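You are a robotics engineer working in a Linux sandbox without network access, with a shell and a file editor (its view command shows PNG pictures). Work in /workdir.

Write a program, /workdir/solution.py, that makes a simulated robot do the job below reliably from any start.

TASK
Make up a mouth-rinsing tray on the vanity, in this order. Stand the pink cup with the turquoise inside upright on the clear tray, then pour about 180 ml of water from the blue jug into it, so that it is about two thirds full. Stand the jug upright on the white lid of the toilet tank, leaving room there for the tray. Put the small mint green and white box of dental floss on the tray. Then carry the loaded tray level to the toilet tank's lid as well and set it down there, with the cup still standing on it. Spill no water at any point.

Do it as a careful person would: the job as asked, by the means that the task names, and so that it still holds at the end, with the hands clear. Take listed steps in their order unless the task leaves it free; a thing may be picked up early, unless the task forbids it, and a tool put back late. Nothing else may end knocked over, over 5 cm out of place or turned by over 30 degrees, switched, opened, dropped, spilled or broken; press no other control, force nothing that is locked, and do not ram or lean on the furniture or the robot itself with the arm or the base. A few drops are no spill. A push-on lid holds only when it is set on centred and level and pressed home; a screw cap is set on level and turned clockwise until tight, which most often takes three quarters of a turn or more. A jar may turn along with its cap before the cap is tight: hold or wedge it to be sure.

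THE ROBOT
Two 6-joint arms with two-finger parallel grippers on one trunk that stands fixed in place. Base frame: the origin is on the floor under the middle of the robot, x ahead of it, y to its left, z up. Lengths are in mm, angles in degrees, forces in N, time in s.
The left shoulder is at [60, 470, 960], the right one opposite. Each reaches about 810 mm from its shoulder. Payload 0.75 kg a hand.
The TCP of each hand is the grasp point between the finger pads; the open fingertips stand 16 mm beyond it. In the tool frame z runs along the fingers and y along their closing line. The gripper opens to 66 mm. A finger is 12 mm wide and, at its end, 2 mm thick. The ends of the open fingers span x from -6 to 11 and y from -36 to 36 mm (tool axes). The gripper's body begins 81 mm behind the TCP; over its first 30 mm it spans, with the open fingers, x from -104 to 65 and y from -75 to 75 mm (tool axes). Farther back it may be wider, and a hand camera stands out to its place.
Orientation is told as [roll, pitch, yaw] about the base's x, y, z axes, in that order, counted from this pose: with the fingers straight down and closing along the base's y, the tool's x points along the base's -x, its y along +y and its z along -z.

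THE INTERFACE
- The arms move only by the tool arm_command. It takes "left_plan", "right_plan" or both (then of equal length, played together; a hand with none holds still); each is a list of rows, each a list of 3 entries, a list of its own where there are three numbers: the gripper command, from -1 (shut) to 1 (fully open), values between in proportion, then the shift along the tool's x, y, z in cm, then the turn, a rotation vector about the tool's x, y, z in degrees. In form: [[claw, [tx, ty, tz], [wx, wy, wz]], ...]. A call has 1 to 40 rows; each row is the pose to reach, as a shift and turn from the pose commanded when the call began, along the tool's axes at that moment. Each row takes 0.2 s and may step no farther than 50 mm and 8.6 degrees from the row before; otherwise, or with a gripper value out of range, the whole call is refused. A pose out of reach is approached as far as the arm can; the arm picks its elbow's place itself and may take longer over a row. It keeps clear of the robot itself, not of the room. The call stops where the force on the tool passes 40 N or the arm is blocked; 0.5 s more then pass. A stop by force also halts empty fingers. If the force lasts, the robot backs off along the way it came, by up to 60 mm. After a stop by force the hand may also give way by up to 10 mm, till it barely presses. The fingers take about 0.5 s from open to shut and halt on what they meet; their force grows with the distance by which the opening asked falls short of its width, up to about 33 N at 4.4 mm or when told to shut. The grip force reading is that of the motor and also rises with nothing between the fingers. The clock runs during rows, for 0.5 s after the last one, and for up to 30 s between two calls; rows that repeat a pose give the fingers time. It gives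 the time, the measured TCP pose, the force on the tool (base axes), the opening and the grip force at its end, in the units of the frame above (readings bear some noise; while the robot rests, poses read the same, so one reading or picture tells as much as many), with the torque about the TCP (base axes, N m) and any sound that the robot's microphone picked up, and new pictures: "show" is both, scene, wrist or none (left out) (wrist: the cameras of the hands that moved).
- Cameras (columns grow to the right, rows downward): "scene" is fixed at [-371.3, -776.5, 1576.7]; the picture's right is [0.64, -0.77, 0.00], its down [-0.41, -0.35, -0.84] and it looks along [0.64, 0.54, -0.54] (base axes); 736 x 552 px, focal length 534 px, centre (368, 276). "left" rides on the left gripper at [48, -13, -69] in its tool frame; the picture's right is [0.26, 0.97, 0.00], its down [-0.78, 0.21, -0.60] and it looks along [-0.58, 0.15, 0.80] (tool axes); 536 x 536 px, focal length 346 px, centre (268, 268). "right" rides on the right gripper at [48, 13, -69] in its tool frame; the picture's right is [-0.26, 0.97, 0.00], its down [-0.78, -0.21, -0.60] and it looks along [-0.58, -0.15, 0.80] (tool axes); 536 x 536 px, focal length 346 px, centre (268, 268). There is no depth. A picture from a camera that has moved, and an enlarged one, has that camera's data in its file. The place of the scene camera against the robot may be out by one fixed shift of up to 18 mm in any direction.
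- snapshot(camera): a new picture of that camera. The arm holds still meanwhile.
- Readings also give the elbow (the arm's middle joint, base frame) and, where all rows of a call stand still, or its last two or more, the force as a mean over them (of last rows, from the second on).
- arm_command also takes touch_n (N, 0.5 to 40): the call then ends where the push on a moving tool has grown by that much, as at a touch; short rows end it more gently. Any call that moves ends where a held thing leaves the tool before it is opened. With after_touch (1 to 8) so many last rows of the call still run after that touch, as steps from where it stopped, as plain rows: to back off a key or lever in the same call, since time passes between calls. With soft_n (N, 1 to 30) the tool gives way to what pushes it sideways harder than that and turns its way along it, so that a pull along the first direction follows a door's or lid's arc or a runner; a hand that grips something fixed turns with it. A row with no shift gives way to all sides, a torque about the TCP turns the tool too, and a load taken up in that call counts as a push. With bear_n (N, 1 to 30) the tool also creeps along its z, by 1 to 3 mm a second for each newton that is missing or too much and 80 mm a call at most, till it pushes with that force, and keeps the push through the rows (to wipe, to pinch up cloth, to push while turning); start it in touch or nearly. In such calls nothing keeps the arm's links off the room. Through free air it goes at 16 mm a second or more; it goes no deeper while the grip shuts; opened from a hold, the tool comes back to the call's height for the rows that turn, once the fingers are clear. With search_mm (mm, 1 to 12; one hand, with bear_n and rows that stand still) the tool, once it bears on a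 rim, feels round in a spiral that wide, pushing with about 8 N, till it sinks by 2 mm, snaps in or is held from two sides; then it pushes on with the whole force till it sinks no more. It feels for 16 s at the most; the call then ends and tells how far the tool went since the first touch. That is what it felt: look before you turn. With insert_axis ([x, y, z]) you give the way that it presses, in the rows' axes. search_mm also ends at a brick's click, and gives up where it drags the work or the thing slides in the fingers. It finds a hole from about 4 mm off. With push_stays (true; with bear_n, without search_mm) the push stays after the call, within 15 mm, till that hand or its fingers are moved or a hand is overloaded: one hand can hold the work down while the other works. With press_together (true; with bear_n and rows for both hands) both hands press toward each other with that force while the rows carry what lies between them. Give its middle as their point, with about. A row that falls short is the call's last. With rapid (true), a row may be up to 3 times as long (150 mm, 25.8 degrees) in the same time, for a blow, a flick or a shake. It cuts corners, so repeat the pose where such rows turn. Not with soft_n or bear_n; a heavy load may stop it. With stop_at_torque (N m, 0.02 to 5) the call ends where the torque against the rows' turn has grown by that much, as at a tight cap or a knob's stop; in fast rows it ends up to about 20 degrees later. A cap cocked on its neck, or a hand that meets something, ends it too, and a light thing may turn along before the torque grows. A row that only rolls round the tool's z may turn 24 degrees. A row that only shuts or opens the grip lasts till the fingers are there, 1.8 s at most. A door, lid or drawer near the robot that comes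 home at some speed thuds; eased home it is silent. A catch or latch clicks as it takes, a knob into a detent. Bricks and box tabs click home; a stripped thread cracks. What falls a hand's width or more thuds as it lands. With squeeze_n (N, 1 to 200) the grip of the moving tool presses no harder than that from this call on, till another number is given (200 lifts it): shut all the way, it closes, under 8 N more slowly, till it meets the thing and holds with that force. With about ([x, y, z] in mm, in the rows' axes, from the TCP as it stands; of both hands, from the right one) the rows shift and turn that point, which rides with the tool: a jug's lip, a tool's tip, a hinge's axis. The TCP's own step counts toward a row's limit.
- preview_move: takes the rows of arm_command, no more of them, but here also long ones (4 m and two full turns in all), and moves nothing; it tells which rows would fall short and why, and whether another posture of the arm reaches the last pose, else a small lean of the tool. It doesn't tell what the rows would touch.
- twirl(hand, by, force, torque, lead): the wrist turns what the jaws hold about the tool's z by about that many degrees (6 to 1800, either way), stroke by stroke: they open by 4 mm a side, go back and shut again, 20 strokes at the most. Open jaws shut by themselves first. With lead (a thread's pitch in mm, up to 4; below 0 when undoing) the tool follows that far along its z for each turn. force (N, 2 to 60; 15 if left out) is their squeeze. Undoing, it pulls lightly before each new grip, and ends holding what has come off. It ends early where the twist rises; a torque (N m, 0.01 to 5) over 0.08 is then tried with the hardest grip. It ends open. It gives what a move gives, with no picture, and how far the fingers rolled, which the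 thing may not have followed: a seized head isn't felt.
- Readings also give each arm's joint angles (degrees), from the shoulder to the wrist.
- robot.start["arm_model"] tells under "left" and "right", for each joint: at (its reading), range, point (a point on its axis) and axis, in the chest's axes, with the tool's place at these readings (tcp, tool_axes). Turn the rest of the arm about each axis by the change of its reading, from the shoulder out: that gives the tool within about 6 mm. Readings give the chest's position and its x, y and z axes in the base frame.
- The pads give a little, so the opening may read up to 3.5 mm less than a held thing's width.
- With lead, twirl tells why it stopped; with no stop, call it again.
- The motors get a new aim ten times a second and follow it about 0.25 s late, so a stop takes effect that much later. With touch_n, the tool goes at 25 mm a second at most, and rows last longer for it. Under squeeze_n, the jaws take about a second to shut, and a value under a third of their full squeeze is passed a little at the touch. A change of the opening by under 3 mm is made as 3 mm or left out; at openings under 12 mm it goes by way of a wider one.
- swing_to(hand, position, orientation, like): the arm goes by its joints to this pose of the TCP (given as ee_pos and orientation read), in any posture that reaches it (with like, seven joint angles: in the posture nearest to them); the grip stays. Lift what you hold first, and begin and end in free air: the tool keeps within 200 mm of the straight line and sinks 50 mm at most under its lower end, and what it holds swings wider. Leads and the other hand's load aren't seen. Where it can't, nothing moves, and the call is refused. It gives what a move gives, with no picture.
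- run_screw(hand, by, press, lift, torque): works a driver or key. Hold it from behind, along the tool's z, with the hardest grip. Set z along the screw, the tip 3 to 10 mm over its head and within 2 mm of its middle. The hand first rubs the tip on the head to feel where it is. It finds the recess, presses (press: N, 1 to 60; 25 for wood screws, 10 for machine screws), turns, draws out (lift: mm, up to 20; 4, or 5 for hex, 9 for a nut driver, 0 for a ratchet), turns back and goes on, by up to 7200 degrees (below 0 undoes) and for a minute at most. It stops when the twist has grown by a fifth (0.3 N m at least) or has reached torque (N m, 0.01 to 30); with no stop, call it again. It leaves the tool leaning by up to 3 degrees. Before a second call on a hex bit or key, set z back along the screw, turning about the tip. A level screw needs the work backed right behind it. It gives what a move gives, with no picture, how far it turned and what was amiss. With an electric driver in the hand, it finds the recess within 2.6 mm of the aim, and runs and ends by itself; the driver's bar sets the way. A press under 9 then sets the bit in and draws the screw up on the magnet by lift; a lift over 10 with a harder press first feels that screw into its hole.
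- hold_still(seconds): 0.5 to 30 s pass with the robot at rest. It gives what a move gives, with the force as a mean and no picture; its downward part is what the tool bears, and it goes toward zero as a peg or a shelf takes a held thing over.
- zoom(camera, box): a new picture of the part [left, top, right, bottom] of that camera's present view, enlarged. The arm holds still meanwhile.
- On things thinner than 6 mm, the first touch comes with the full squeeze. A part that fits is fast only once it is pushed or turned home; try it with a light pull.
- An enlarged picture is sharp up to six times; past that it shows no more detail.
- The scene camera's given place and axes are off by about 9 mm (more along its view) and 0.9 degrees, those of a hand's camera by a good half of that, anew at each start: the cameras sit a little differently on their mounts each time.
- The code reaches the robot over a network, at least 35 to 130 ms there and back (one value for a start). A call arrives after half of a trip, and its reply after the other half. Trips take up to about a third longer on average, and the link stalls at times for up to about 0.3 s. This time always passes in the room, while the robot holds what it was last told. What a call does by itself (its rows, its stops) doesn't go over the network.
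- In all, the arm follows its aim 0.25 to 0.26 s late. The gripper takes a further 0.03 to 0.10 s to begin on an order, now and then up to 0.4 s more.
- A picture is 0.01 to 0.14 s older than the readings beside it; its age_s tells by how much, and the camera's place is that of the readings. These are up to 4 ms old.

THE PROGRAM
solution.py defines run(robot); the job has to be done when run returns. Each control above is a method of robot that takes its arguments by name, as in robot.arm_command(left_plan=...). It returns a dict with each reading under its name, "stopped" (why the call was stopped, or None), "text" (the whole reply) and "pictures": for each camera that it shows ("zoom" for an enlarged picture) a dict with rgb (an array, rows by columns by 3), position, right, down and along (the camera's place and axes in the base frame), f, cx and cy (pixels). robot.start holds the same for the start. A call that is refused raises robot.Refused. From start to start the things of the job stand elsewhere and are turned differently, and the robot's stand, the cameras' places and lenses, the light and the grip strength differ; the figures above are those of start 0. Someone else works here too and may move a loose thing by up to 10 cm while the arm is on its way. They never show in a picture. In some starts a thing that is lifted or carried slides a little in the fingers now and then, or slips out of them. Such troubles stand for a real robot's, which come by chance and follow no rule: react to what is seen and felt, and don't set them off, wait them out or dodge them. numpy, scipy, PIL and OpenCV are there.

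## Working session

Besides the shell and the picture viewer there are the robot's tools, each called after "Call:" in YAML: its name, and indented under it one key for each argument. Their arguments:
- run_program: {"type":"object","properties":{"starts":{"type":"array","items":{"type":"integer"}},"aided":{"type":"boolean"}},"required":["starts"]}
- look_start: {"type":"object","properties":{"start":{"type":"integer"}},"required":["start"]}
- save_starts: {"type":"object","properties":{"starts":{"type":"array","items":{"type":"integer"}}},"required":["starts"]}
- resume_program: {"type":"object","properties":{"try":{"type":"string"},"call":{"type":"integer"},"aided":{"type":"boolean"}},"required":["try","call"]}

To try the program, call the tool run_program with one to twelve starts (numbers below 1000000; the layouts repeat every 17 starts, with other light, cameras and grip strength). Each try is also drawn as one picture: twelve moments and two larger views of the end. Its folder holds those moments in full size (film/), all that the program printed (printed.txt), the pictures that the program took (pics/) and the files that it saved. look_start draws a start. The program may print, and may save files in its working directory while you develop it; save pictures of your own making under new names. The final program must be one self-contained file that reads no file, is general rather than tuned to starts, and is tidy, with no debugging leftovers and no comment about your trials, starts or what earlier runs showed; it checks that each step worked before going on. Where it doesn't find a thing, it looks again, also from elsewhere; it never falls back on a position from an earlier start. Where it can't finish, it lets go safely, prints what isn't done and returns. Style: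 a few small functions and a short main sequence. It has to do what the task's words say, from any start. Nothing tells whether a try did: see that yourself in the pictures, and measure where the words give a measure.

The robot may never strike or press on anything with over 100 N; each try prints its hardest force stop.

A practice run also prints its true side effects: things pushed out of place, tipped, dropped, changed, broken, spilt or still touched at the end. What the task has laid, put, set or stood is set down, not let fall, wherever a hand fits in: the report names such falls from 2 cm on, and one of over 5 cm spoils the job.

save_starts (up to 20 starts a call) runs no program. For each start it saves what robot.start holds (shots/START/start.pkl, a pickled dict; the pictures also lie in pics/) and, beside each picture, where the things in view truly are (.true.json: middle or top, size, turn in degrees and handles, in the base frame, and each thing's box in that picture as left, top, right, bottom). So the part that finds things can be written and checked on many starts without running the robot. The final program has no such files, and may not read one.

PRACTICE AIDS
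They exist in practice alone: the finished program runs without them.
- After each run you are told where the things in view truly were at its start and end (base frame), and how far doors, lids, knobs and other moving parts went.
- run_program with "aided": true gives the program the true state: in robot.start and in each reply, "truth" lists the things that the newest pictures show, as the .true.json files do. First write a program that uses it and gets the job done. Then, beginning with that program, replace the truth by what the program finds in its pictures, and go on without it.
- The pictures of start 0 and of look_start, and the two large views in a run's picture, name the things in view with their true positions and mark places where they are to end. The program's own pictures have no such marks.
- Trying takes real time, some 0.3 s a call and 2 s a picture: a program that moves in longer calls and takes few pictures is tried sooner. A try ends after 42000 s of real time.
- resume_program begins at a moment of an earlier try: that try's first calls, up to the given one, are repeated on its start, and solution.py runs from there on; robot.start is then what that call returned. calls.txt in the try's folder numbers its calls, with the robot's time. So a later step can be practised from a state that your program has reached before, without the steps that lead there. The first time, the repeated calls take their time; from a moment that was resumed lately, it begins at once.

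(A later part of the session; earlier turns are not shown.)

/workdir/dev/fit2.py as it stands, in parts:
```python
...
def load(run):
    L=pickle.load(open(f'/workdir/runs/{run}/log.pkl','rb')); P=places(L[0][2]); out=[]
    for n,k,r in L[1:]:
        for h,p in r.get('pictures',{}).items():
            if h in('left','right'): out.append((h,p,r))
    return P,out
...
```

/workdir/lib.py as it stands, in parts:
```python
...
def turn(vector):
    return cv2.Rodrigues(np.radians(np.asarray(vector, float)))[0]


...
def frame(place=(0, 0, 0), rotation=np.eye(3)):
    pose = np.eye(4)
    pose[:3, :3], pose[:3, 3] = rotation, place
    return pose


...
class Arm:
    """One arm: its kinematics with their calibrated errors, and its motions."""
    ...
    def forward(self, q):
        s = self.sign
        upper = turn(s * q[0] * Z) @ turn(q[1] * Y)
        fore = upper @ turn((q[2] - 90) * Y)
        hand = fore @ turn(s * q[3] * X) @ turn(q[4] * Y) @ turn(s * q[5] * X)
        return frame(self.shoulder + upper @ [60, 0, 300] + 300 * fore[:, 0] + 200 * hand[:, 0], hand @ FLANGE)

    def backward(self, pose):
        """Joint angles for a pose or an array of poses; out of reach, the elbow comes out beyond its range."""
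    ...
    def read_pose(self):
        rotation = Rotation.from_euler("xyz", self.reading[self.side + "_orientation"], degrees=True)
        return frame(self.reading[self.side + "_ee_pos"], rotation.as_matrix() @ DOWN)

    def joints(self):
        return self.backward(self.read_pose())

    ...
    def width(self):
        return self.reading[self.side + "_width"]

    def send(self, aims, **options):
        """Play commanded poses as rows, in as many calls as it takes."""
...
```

View /workdir/pics/m.png

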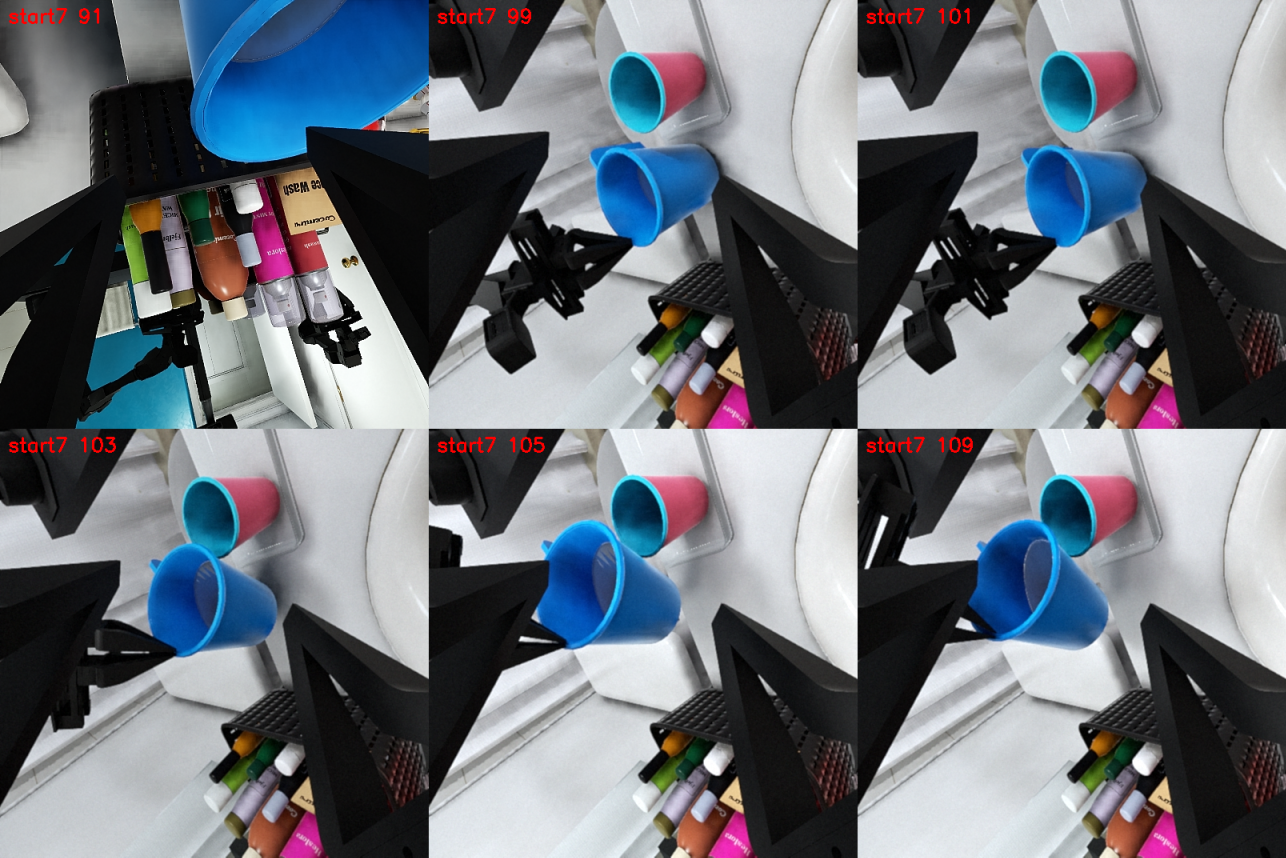

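```bash
cd /workdir/dev; cat > t_lag2.py <<'E'
import numpy as np
np.set_printoptions(linewidth=220,suppress=True,precision=1)
R=np.load('state/lag.npy')
for s in np.unique(R[:,0]):
  for side in (0,1):
    S=R[(R[:,0]==s)&(R[:,1]==side)&(R[:,7]<-.3)&(R[:,5]>.8)]
    m=S[:,9]*.45+S[:,10]*.4+S[:,11]*.15
    out=[]
    for lo,hi in((0,150),(150,250),(250,330),(330,380),(380,420),(420,600)):
        k=(m>=lo)&(m<hi)&(S[:,12]>10); out.append(f'{lo}:{np.median(S[k,5]):.1f}' if k.any() else '')
    k=(S[:,12]<10)
    print(int(s),'LR'[side],' '.join(out),'| held',[(int(a),round(b,1)) for a,b in zip(m[k].tolist(),S[k,5].tolist())][:9])
print('empty, stretched, rising'); 
S=R[(R[:,7]<-.3)&(R[:,4]<72)&(R[:,12]>10)]
print(S[:,[0,1,2,3,4,5,6,7,13,14]])
E
python3 t_lag2.py
```

```text
2 L 0:0.9 150:1.1 250:1.4 330:1.9 380:2.1  | held []
2 R 0:0.8 150:1.6 250:1.7 330:2.1 380:2.1  | held [(408, 3.2), (252, 2.6), (347, 2.9), (332, 2.6), (256, 2.2), (295, 2.4), (296, 2.5)]
7 L  150:0.9 250:1.0 330:1.4   | held [(245, 1.0)]
7 R 0:0.9 150:1.1 250:1.2 330:1.1 380:1.5  | held [(429, 2.5), (407, 2.9), (374, 2.7)]
12 L  150:0.9 250:1.2 330:1.5   | held [(253, 1.1)]
12 R 0:0.9  250:1.4 330:1.6 380:1.9  | held []
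13 L  150:1.0 250:1.2 330:1.6 380:2.0  | held [(267, 1.1)]
13 R 0:0.9 150:1.4 250:1.5 330:1.8 380:2.4  | held []
15 L  150:1.2 250:1.4 330:1.9   | held [(280, 1.4), (439, 3.3)]
15 R 0:0.9 150:1.4 250:1.5 330:2.4 380:2.1  | held []
20 L  150:1.0 250:1.2 330:1.4 380:2.0  | held [(276, 1.2), (384, 1.9), (384, 1.7)]
20 R 0:0.9 150:1.4 250:1.6 330:2.1 380:2.1  | held [(413, 3.4), (263, 2.0), (316, 2.4), (260, 1.6)]
22 L 0:1.1 150:1.2 250:1.7 330:1.6 380:2.1  | held [(253, 1.0)]
22 R 0:0.9 150:1.5 250:1.6 330:2.2 380:2.4  | held [(409, 3.2), (352, 2.6), (349, 2.6), (343, 2.3), (324, 1.4), (332, 2.2), (332, 2.2)]
empty, stretched, rising
[[  2.    0.   73.   30.4  69.7   1.9   0.3  -5.9   8.   -8. ]
 [  2.    0.  165.   44.7  53.5   1.7   0.9  -4.9   8.2  -8.2]
 [  2.    0.  167.   35.5  57.5   2.4  -1.2  -9.1  12.5  -4.1]
 [  2.    1.   27.   26.4  71.4   2.5   0.8  -5.4   7.3  -7. ]
 [  2.    1.   28.   24.9  70.4   2.2   1.1  -1.5   6.7  -4.6]
 [  7.    0.  156.   38.8  66.4   1.6  -0.9 -13.8  22.7  -1.7]
 [  7.    0.  211.   38.8  66.4   1.5  -0.9 -13.4  22.1  -2.7]
 [  7.    1.   89.   30.5  67.6   1.9  -0.5 -15.   17.8  -0.3]
 [  7.    1.  114.   32.5  50.    1.5   0.1  -7.9  13.2  -1.4]
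 [  7.    1.  122.   35.3  54.3  -0.3  -0.5  -4.4  13.9   7.3]
 [  7.    1.  187.   31.1  66.7   1.2  -0.   -2.   23.2   2.7]
 [ 12.    0.    4.   15.5  69.4   1.1  -0.   -3.1  21.2   6.9]
 [ 12.    1.   33.   40.2  52.5   1.9  -0.6  -7.9  27.5   1.1]
 [ 13.    0.   75.   37.3  58.2   2.    0.3  -5.3   9.   -8.7]
 [ 13.    0.   77.   28.6  67.1   1.5  -0.3  -8.7  22.1   2.7]
 [ 13.    1.   41.   36.5  48.8   2.4  -0.3  -0.8   9.   -5.6]
 [ 15.    0.   73.   29.9  70.9   2.    0.1  -5.7   8.6  -8.6]
 [ 15.    1.   29.   36.5  55.1   2.1  -0.3  -7.5  26.7   2.1]
 [ 15.    1.   32.   20.7  60.4   2.4  -0.4 -15.8  12.4  -1.4]
 [ 15.    1.   85.   45.1  53.9  -0.   -0.6  -4.5   7.6   3.6]
 [ 20.    0.    4.   19.   60.1   1.1  -0.1  -1.2  18.8   6.2]
 [ 20.    0.   77.   31.4  67.1   1.7   0.2  -5.9   7.8  -7.6]
 [ 20.    0.  165.   43.3  55.5   2.   -0.1  -4.7   7.4  -6.8]
 [ 20.    0.  235.   46.   52.5   0.1   0.1  -3.1  14.7  -0.3]
 [ 20.    0.  274.   31.1  67.9   1.4   0.5  -6.1   9.5  -9.4]
 [ 20.    0.  288.   45.5  53.2  -0.    0.   -4.   11.2   4. ]
 [ 20.    1.   33.   35.9  56.    0.1  -0.4 -11.7   5.6   0.7]
 [ 20.    1.  178.   36.1  54.8   0.4  -0.4  -4.1  14.3   5.9]
 [ 20.    1.  180.   35.   47.6   1.4   0.1  -1.1  15.3 -10.4]
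 [ 20.    1.  187.   36.1  46.7   2.4  -0.1  -5.8  10.8 -10.3]
 [ 20.    1.  200.   33.7  51.7   1.6   0.8  -4.7  11.4  -2.8]
 [ 20.    1.  213.   35.8  49.3   2.1   0.6  -2.5  10.5  -9.7]
 [ 20.    1.  224.   34.8  50.9   2.1   0.3 -14.8   7.6  -4.5]
 [ 20.    1.  260.   32.1  70.6   2.2  -0.6  -2.1  26.    1.2]
 [ 20.    1.  262.   30.9  65.8   2.2  -0.1  -1.2  10.6  -4.4]
 [ 22.    0.   73.   32.1  67.1   1.9   0.2  -5.7   8.3  -8.3]
 [ 22.    0.   74.   31.7  67.2   1.4   0.3  -0.4  12.3  -3.3]
 [ 22.    0.  160.   41.3  60.6   2.2   0.2  -4.9   8.9  -8.8]
 [ 22.    0.  201.   40.5  62.8   2.   -0.1  -6.1  25.9  -1.5]
 [ 22.    1.  214.   32.   53.4   0.5  -0.6 -16.4   9.6   2.8]]
```

```bash
cd /workdir; cat > dev/x_shoulder.py <<'E'
import sys; sys.path[:0]=['/workdir','/workdir/dev']
from lib import *
np.set_printoptions(linewidth=200,suppress=True,precision=1)
def main(robot):
    a=Arm(robot,'right'); a.opening=0
    import pickle
    L=pickle.load(open('/workdir/runs/018_start13/log.pkl','rb')); b=Arm(type('R',(),{'start':L[0][2]}),'right'); aim=b.read_pose()
    for n,k,r in L[1:99]:
        if n=='arm_command' and 'right_plan' in k:
            c,t,w=k['right_plan'][-1]; aim=aim@frame(np.array(t)*10,turn(w))
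    a.aim=aim; q=a.backward(aim)
    def go(d,tag='',n=4):
        q=a.backward(a.aim); qs=[q+np.array(d)*(k+1)/n for k in range(n)]
        try: a.send([a.forward(x) for x in qs]); s=''
        except Trouble as t: s='STOP '+a.reading['stopped'][:17]
        r=a.reading; print(tag,'cmd',qs[-1][1:3],'got',a.joints()[1:3],'z',r['right_ee_pos'][2],'F',np.array(r['right_ft_force']),round(np.linalg.norm(r['right_ft_force'])),'w',a.width(),s)
        return s
    for k in range(14):
        if go([0,-.6,-.25,0,.6,0],'up'): break
    go([0,0,-1,0,1,0],'elbow')
    for k in range(4):
        go([0,-3,-1,0,3,0],'up fast',6)
    for k in range(3):
        go([0,1,5,0,-5,0],'bend',6)
    for k in range(3):
        go([0,-4,-1,0,4,0],'up fast',6)
E
```

```text
(no output)
```

Call:
resume_program:
  try: "018_start13"
  call: 98
  aided: true

```text
start 13: the program ran to its end; ended at 316 s after 14 calls; force stops 1, the hardest at 40 N; side effects: none; picture: runs/020_start13/film.png
truly, at the start (base frame, mm): rinsing cup middle [302.0, 116.0, 825.0], turned -174.0 degrees; clear tray top [380.0, -20.0, 783.0], turned 0.0 degrees; bath jug middle [550.0, -20.0, 843.0], turned 180.0 degrees; toilet tank lid top [726.0, -493.0, 720.0], turned -90.0 degrees; dental floss box middle [280.0, 311.0, 798.0], turned 17.0 degrees; clear tray middle [380.0, -20.0, 794.0], turned 0.0 degrees; floss box lid middle [280.0, 311.0, 822.0], turned to -0.0 degrees (shut 0.0, open 140.0); argan oil bottle cap middle [716.0, -108.0, 941.0], turned -90.0 degrees
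truly, at the end (base frame, mm): rinsing cup middle [416.0, -16.0, 829.0], turned -135.0 degrees; clear tray top [380.0, -20.0, 783.0], turned 0.0 degrees; bath jug middle [555.0, -29.0, 843.0], turned 167.0 degrees; dental floss box middle [280.0, 311.0, 798.0], turned 17.0 degrees; clear tray middle [380.0, -20.0, 794.0], turned 0.0 degrees; argan oil bottle cap middle [716.0, -108.0, 941.0], turned -90.0 degrees; tea tree oil bottle cap middle [720.0, -64.0, 924.0], turned -90.0 degrees; aloe gel bottle cap middle [752.0, -119.0, 967.0], turned -90.0 degrees; nail remover bottle cap middle [706.0, -19.0, 906.0], turned -90.0 degrees; serum bottle cap middle [737.0, -21.0, 947.0], turned -90.0 degrees; argan oil bottle middle [716.0, -108.0, 872.0], turned -90.0 degrees; micellar water bottle cap middle [785.0, -94.0, 975.0], turned -90.0 degrees; tea tree oil bottle middle [720.0, -64.0, 856.0], turned -90.0 degrees; aloe gel bottle middle [752.0, -119.0, 880.0], turned -90.0 degrees; hair oil bottle cap middle [783.0, -40.0, 999.0], turned -105.0 degrees; nail remover bottle middle [706.0, -19.0, 847.0], turned -90.0 degrees
truly, parts that move: floss box lid turns from 0 (shut) to 140 (open) degrees: -0 at the start, -0 to -0 on the way, -0 at the end; basin cold tap turns from 0 (shut) to 80 (open) degrees: 0 at the start, 0 to 0 on the way, 0 at the end; soap dispenser pump slides from 0 (shut) to 14 (open) mm: -0 at the start, -0 to -0 on the way, -0 at the end; pop-up drain rod slides from 0 (shut) to 30 (open) mm: -0 at the start, -0 to -0 on the way, -0 at the end; basin hot tap turns from 0 (shut) to 80 (open) degrees: 0 at the start, 0 to 0 on the way, 0 at the end; basin stopper slides from 0 (shut) to 10 (open) mm: 0 at the start, 0 to 0 on the way,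 0 at the end
up cmd [41.1 56.3] got [45.9 56.4] z 907.4 F [ 12.4  10.4 -15.6] 22 w 3.6 
up cmd [40.5 56. ] got [45.7 56.3] z 908.4 F [ 21.4  18.1 -17.6] 33 w 3.6 
up cmd [39.9 55.8] got [45.7 56.2] z 909.4 F [4.4 3.1 0.8] 5 w 3.6 STOP stopped in row 4 
elbow cmd [45.7 55.2] got [45.8 56.1] z 908.1 F [-11.3 -11.7  -6.2] 17 w 3.6 
up fast cmd [42.7 54.2] got [45.8 55.1] z 909.9 F [  4.1   4.3 -15.1] 16 w 3.6 
up fast cmd [39.7 53.2] got [43.1 54.4] z 944.0 F [-2.8 -2.4  1.5] 4 w 0.0 STOP stopped in row 3 
up fast cmd [40.1 53.4] got [42.7 53.1] z 952.6 F [ 1.4  1.7 -8.9] 9 w 0.0 
up fast cmd [37.1 52.4] got [39.  52.9] z 991.7 F [20.4 17.   0.2] 27 w 0.0 
bend cmd [38.1 57.4] got [39.  57.2] z 969.7 F [12.6 11.5  3.5] 17 w 0.0 
bend cmd [39.1 62.4] got [39.  61.6] z 945.7 F [0.9 2.2 4.9] 5 w 0.0 
bend cmd [40.1 67.4] got [39.1 66.1] z 922.9 F [ 9.5  9.1 14.9] 20 w 0.0 
up fast cmd [36.1 66.4] got [38.1 66.7] z 923.6 F [12.1 12.5 -5.3] 18 w 0.0 
up fast cmd [32.1 65.4] got [33.9 66.5] z 964.6 F [ 7.6  6.  -5.6] 11 w 0.0 
up fast cmd [28.1 64.4] got [29.9 65.4] z 1008.0 F [ 3.2  3.1 -7.9] 9 w 0.0
```

```bash
cd /workdir && wc -l src/*.py && cat build.sh && cat src/a_geometry.py src/b_arm.py
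```

```text
  104 src/a_geometry.py
  188 src/b_arm.py
  215 src/c_sight.py
  178 src/d_find.py
  219 src/e_plan.py
  204 src/f_grip.py
   71 src/g_pour.py
  164 src/h_job.py
 1343 total
#!/bin/bash
cd /workdir; python3 - <<'P'
import glob
open('lib.py','w').write('\n\n'.join(open(f).read().rstrip('\n')+'\n' for f in sorted(glob.glob('src/*.py'))))
P
"""Make up a mouth-rinsing tray: cup on the tray, water in the cup, jug and tray to the toilet tank.

Lengths are in mm, angles in degrees, poses are 4 x 4 matrices. The arms are first calibrated
from their own pictures; from then on every pose is a true pose in the room.
"""
import itertools
from dataclasses import dataclass

import cv2
import numpy as np
from scipy.ndimage import gaussian_filter1d, map_coordinates
from scipy.optimize import brentq, least_squares
from scipy.spatial.distance import cdist
from scipy.spatial.transform import Rotation

X, Y, Z = np.eye(3)


class Trouble(Exception):
    """A step cannot be finished."""


# ---------------------------------------------------------------- geometry

def unit(v):
    return np.asarray(v, float) / np.linalg.norm(v)


def turn(vector):
    return cv2.Rodrigues(np.radians(np.asarray(vector, float)))[0]


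def turn_vector(rotation):
    return np.degrees(Rotation.from_matrix(rotation).as_rotvec())


def frame(place=(0, 0, 0), rotation=np.eye(3)):
    pose = np.eye(4)
    pose[:3, :3], pose[:3, 3] = rotation, place
    return pose


def inverse(pose):
    return frame(-pose[:3, 3] @ pose[:3, :3], pose[:3, :3].T)


def apply(pose, points):
    return np.asarray(points, float) @ pose[:3, :3].T + pose[:3, 3]


def shifted(pose, by):
    return frame(by) @ pose


def raised(pose, by):
    return shifted(pose, by * Z)


def backed(pose, by):
    return pose @ frame([0, 0, -by])


def spun(angle):
    return frame(rotation=turn(angle * Z))


def heading(angle):
    return np.array([np.cos(np.radians(angle)), np.sin(np.radians(angle)), 0.0])


def bearing(v):
    return np.degrees(np.arctan2(v[1], v[0]))


def wrapped(angle, period=360):
    return (angle + period / 2) % period - period / 2


def axes(z, x):
    """The rotation with this z axis and its x axis as near to x as can be."""
    z = unit(z)
    x = unit(x - z * (x @ z))
    return np.c_[x, np.cross(z, x), z]


def tilt(pose):
    return np.degrees(np.arccos(np.clip(pose[2, 2], -1, 1)))


def apart(a, b):
    """Horizontal distance between two poses."""
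    return np.linalg.norm(a[:2, 3] - b[:2, 3])


def upright(pose, height):
    """The pose stood straight, with its origin at a height."""
    return frame([*pose[:2, 3], height]) @ spun(bearing(pose[:, 0]))


def line(a, b, step, swing):
    """Poses after a up to b, no more than step (mm) and swing (degrees) from each other."""
    shift, twist = b[:3, 3] - a[:3, 3], turn_vector(b[:3, :3] @ a[:3, :3].T)
    count = int(max(np.linalg.norm(shift) / step, np.linalg.norm(twist) / swing)) + 1
    return [frame(b[:3, 3] - t * shift, turn(-t * twist) @ b[:3, :3]) for t in np.arange(count)[::-1] / count]
# ---------------------------------------------------------------- the arms

# The elbow is kept well bent: a straight arm reads its own friction as a great force, and stops.
JOINT_RANGE = np.array([[-170, 170], [-95, 68], [42, 156], [-170, 170], [12, 123], [-170, 170]])
STRETCHED = 58.0
FRICTION = np.array([0.1, 0.15, 0.25, 0.05, 0.1, 0.0])  # how far each joint trails its command
FLANGE = np.array([[0, 0, 1.0], [0, 1, 0], [-1, 0, 0]])
DOWN = np.diag([-1.0, 1, -1])
# Expected size of an arm's errors: joint zeros, place and lean of its foot, place and turn of its camera.
ERROR_SIZE = np.array([1, 1, 1, 2.5, 2.5, 3, 6, 6, 8, 0.4, 0.4, 6, 6, 6, 0.5, 0.5, 0.5])
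OPEN = 66.0


class Arm:
    """One arm: its kinematics with their calibrated errors, and its motions."""

    def __init__(self, robot, side):
        self.robot, self.side, self.reading = robot, side, robot.start
        self.sign = 1 if side == "right" else -1
        self.shoulder = np.array([60.0, -470 * self.sign, 960])
        along = unit([-0.5767, -0.1528 * self.sign, 0.8025])
        self.mount = frame([48, 13 * self.sign, -69], axes(along, np.array([-0.256 * self.sign, 0.9667, 0])))
        self.errors = np.zeros(len(ERROR_SIZE))
        self.aim = self.read_pose()         # the pose last commanded
        self.goal = self.joints()           # the joint angles last asked for
        self.way = np.zeros(6)              # which way each joint last went
        self.sag, self.drag = np.zeros(6), 0.0      # what has been learnt of the joints' give, and the rising shoulder's
        self.opening = OPEN
        self.hold = None                    # what the fingers hold, and how

    def forward(self, q):
        s = self.sign
        upper = turn(s * q[0] * Z) @ turn(q[1] * Y)
        fore = upper @ turn((q[2] - 90) * Y)
        hand = fore @ turn(s * q[3] * X) @ turn(q[4] * Y) @ turn(s * q[5] * X)
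        return frame(self.shoulder + upper @ [60, 0, 300] + 300 * fore[:, 0] + 200 * hand[:, 0], hand @ FLANGE)

    def backward(self, pose):
        """Joint angles for a pose or an array of poses; out of reach, the elbow comes out beyond its range."""
        x, y, z = np.moveaxis(pose[..., :3, 3] - 200 * pose[..., :3, 2] - self.shoulder, -1, 0)
        upper, crook = np.hypot(60, 300), np.arctan2(60, 300)
        span = np.clip(np.sqrt(x * x + y * y + z * z), 10, upper + 299.9)
        swing, lift = np.arctan2(y, x), np.arctan2(np.hypot(x, y), z) - crook
        lift = lift - np.arccos((upper ** 2 + span ** 2 - 300 ** 2) / (2 * upper * span))
        elbow = np.pi + crook - np.arccos((upper ** 2 + 300 ** 2 - span ** 2) / (600 * upper))
        fore = Rotation.from_euler("ZY", np.stack([swing, lift + elbow - np.pi / 2], -1)).as_matrix()
        m = np.swapaxes(fore, -1, -2) @ pose[..., :3, :3] @ FLANGE.T
        q = np.stack([swing, lift, elbow, np.arctan2(m[..., 1, 0], -m[..., 2, 0]),
                      np.arccos(np.clip(m[..., 0, 0], -1, 1)), np.arctan2(m[..., 0, 1], m[..., 0, 2])], -1)
        return np.degrees(q) * [self.sign, 1, 1, self.sign, 1, self.sign]

    def foot(self, errors):
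        return frame(self.shoulder + errors[6:9], turn([*errors[9:11], 0])) @ frame(-self.shoulder)

    def lens(self, errors=None):
        """The camera in the tool's frame."""
        errors = self.errors if errors is None else errors
        return frame(self.mount[:3, 3] + errors[11:14], turn(errors[14:]) @ self.mount[:3, :3])

    def pose_at(self, q, errors=None):
        errors = self.errors if errors is None else errors
        return self.foot(errors) @ self.forward(q + errors[:6])

    def joints_for(self, pose):
        return self.backward(inverse(self.foot(self.errors)) @ pose) - self.errors[:6]

    def leeway(self, pose):
        """By how many degrees the most strained joint is within its range at this pose."""
        q = self.joints_for(pose)
        return np.minimum(q - JOINT_RANGE[:, 0], JOINT_RANGE[:, 1] - q).min(-1)

    def read_pose(self):
        rotation = Rotation.from_euler("xyz", self.reading[self.side + "_orientation"], degrees=True)
        return frame(self.reading[self.side + "_ee_pos"], rotation.as_matrix() @ DOWN)

    def joints(self):
        return self.backward(self.read_pose())

    def pose(self):
        return self.pose_at(self.joints())

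    def goal_pose(self):
        return self.pose_at(self.goal)

    def width(self):
        return self.reading[self.side + "_width"]

    def send(self, aims, **options):
        """Play commanded poses as rows, in as many calls as it takes."""
        for first in range(0, len(aims), 40):
            steps = [inverse(self.aim) @ aim for aim in aims[first:first + 40]]
            rows = [[2 * self.opening / OPEN - 1, (s[:3, 3] / 10).tolist(), turn_vector(s[:3, :3]).tolist()]
                    for s in steps]
            self.reading = self.robot.arm_command(**{self.side + "_plan": rows}, **options)
            self.aim = aims[first + len(rows) - 1]
            if self.reading["stopped"] or "out of reach" in self.reading["text"]:
                self.aim, self.goal = self.read_pose(), self.joints()
                raise Trouble(f"the {self.side} arm was stopped: {self.reading['stopped'] or 'out of reach'}")

    def follow(self, path):
        """Go through a list of joint angles, with sag and friction made up for."""
        aims = [self.aim]
        for q in path:
            self.way = np.clip(self.way + 6 * (q - self.goal), -1, 1)
            if q[2] < STRETCHED:
                self.way[1:3] = self.way[1 + abs(q - self.goal)[1:3].argmax()]
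            self.goal = q
            lead = self.sag + FRICTION * self.way
            lead[1] -= (1 - self.way[1]) / 2 * (1.2 + 1.1 * np.sin(np.radians(q[1])) + self.drag)
            aims += line(aims[-1], self.forward(q + lead), 48, 8.4)
        self.send(aims[1:])

    def lifted(self, q, shoulder):
        """The posture with the shoulder at another angle, and the hand turned as before."""
        rotation, wrist = self.pose_at(q)[:3, :3], apply(self.pose_at(np.r_[q[0], shoulder, q[2:]]), -200 * Z)
        return self.joints_for(frame(wrist + 200 * rotation[:, 2], rotation))

    def in_turns(self, path):
        """The path with shoulder and elbow taking turns, by a higher way, where a stretched arm draws in or out.

        Moving against each other there, they would read their friction as a force that stops the arm.
        """
        def strained(row):
            return row[1][2] < STRETCHED and np.prod((row[1] - row[0])[1:3]) < -1e-4

        def ramp(a, b):
            return np.linspace(a, b, 1 + int(np.ceil(abs(b - a))))[1:]

        rows = []
        for is_strained, pairs in itertools.groupby(zip([self.goal, *path], path), strained):
            starts, ends = zip(*pairs)
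            first, last, top = starts[0], ends[-1], min(starts[0][1], ends[-1][1])
            if is_strained:
                ends = ([self.lifted(first, angle) for angle in ramp(first[1], top)] + [self.lifted(q, top) for q in ends]
                        + [self.lifted(last, angle) for angle in ramp(top, last[1])])
            rows += ends
        return rows

    def move(self, *poses, step=25, swing=5):
        """Go along straight lines through the poses, starting and ending gently."""
        corners = [self.goal_pose(), *poses]
        fine = [p for a, b in zip(corners, corners[1:]) for p in line(a, b, step / 8, swing / 8)]
        self.follow(self.in_turns(self.joints_for(np.array(fine)[eased(len(fine))])))

    def miss(self):
        return self.pose()[:3, 3] - self.goal_pose()[:3, 3]

    def learn(self):
        """Take note of how far the joints, moving freely, have stayed off their goal."""
        miss = self.goal - self.joints()
        if self.way[1] < 0:
            self.drag, miss[1] = np.clip(self.drag - miss[1], -1.5, 3), 0
        self.sag = np.clip(self.sag + 0.9 * miss, -3, 3)

    def settle(self, within=2.0):
        """Take out what the soft joints have left of the way to the goal."""
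        for _ in range(5):
            miss = self.goal - self.joints()
            if np.linalg.norm(self.miss()) < within and abs(miss).max() < 0.6 or self.goal[2] < STRETCHED:
                break
            self.learn()
            self.way[:3] = np.where(abs(miss) > 0.12, np.sign(miss), self.way)[:3]
            self.follow([self.goal])

    def relax(self):
        """Stop pushing and lifting: the goal becomes the pose that the arm has got to."""
        self.goal, self.way, self.sag, self.drag = self.joints(), np.zeros(6), np.zeros(6), 0.0
        self.follow([self.goal])

    def grip(self, opening, squeeze=200):
        """Set the fingers and return the width that they came to."""
        self.opening = opening
        self.send([self.aim] * 5, squeeze_n=squeeze)
        return self.width()

    def look(self):
        picture = self.robot.snapshot(camera=self.side)["pictures"][self.side]
        return View(picture, self.pose() @ self.lens(), self.joints())


def eased(count):
    """Indices into count fine steps, up to eight at a time, with a slow start and end."""
    done, pace, indices = 0, 0, []
    while done < count:
        pace = int(min(pace + 2, 8, max(1, 1.5 * np.sqrt(count - done)), count - done))
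        done += pace
        indices.append(done - 1)
    return indices
```

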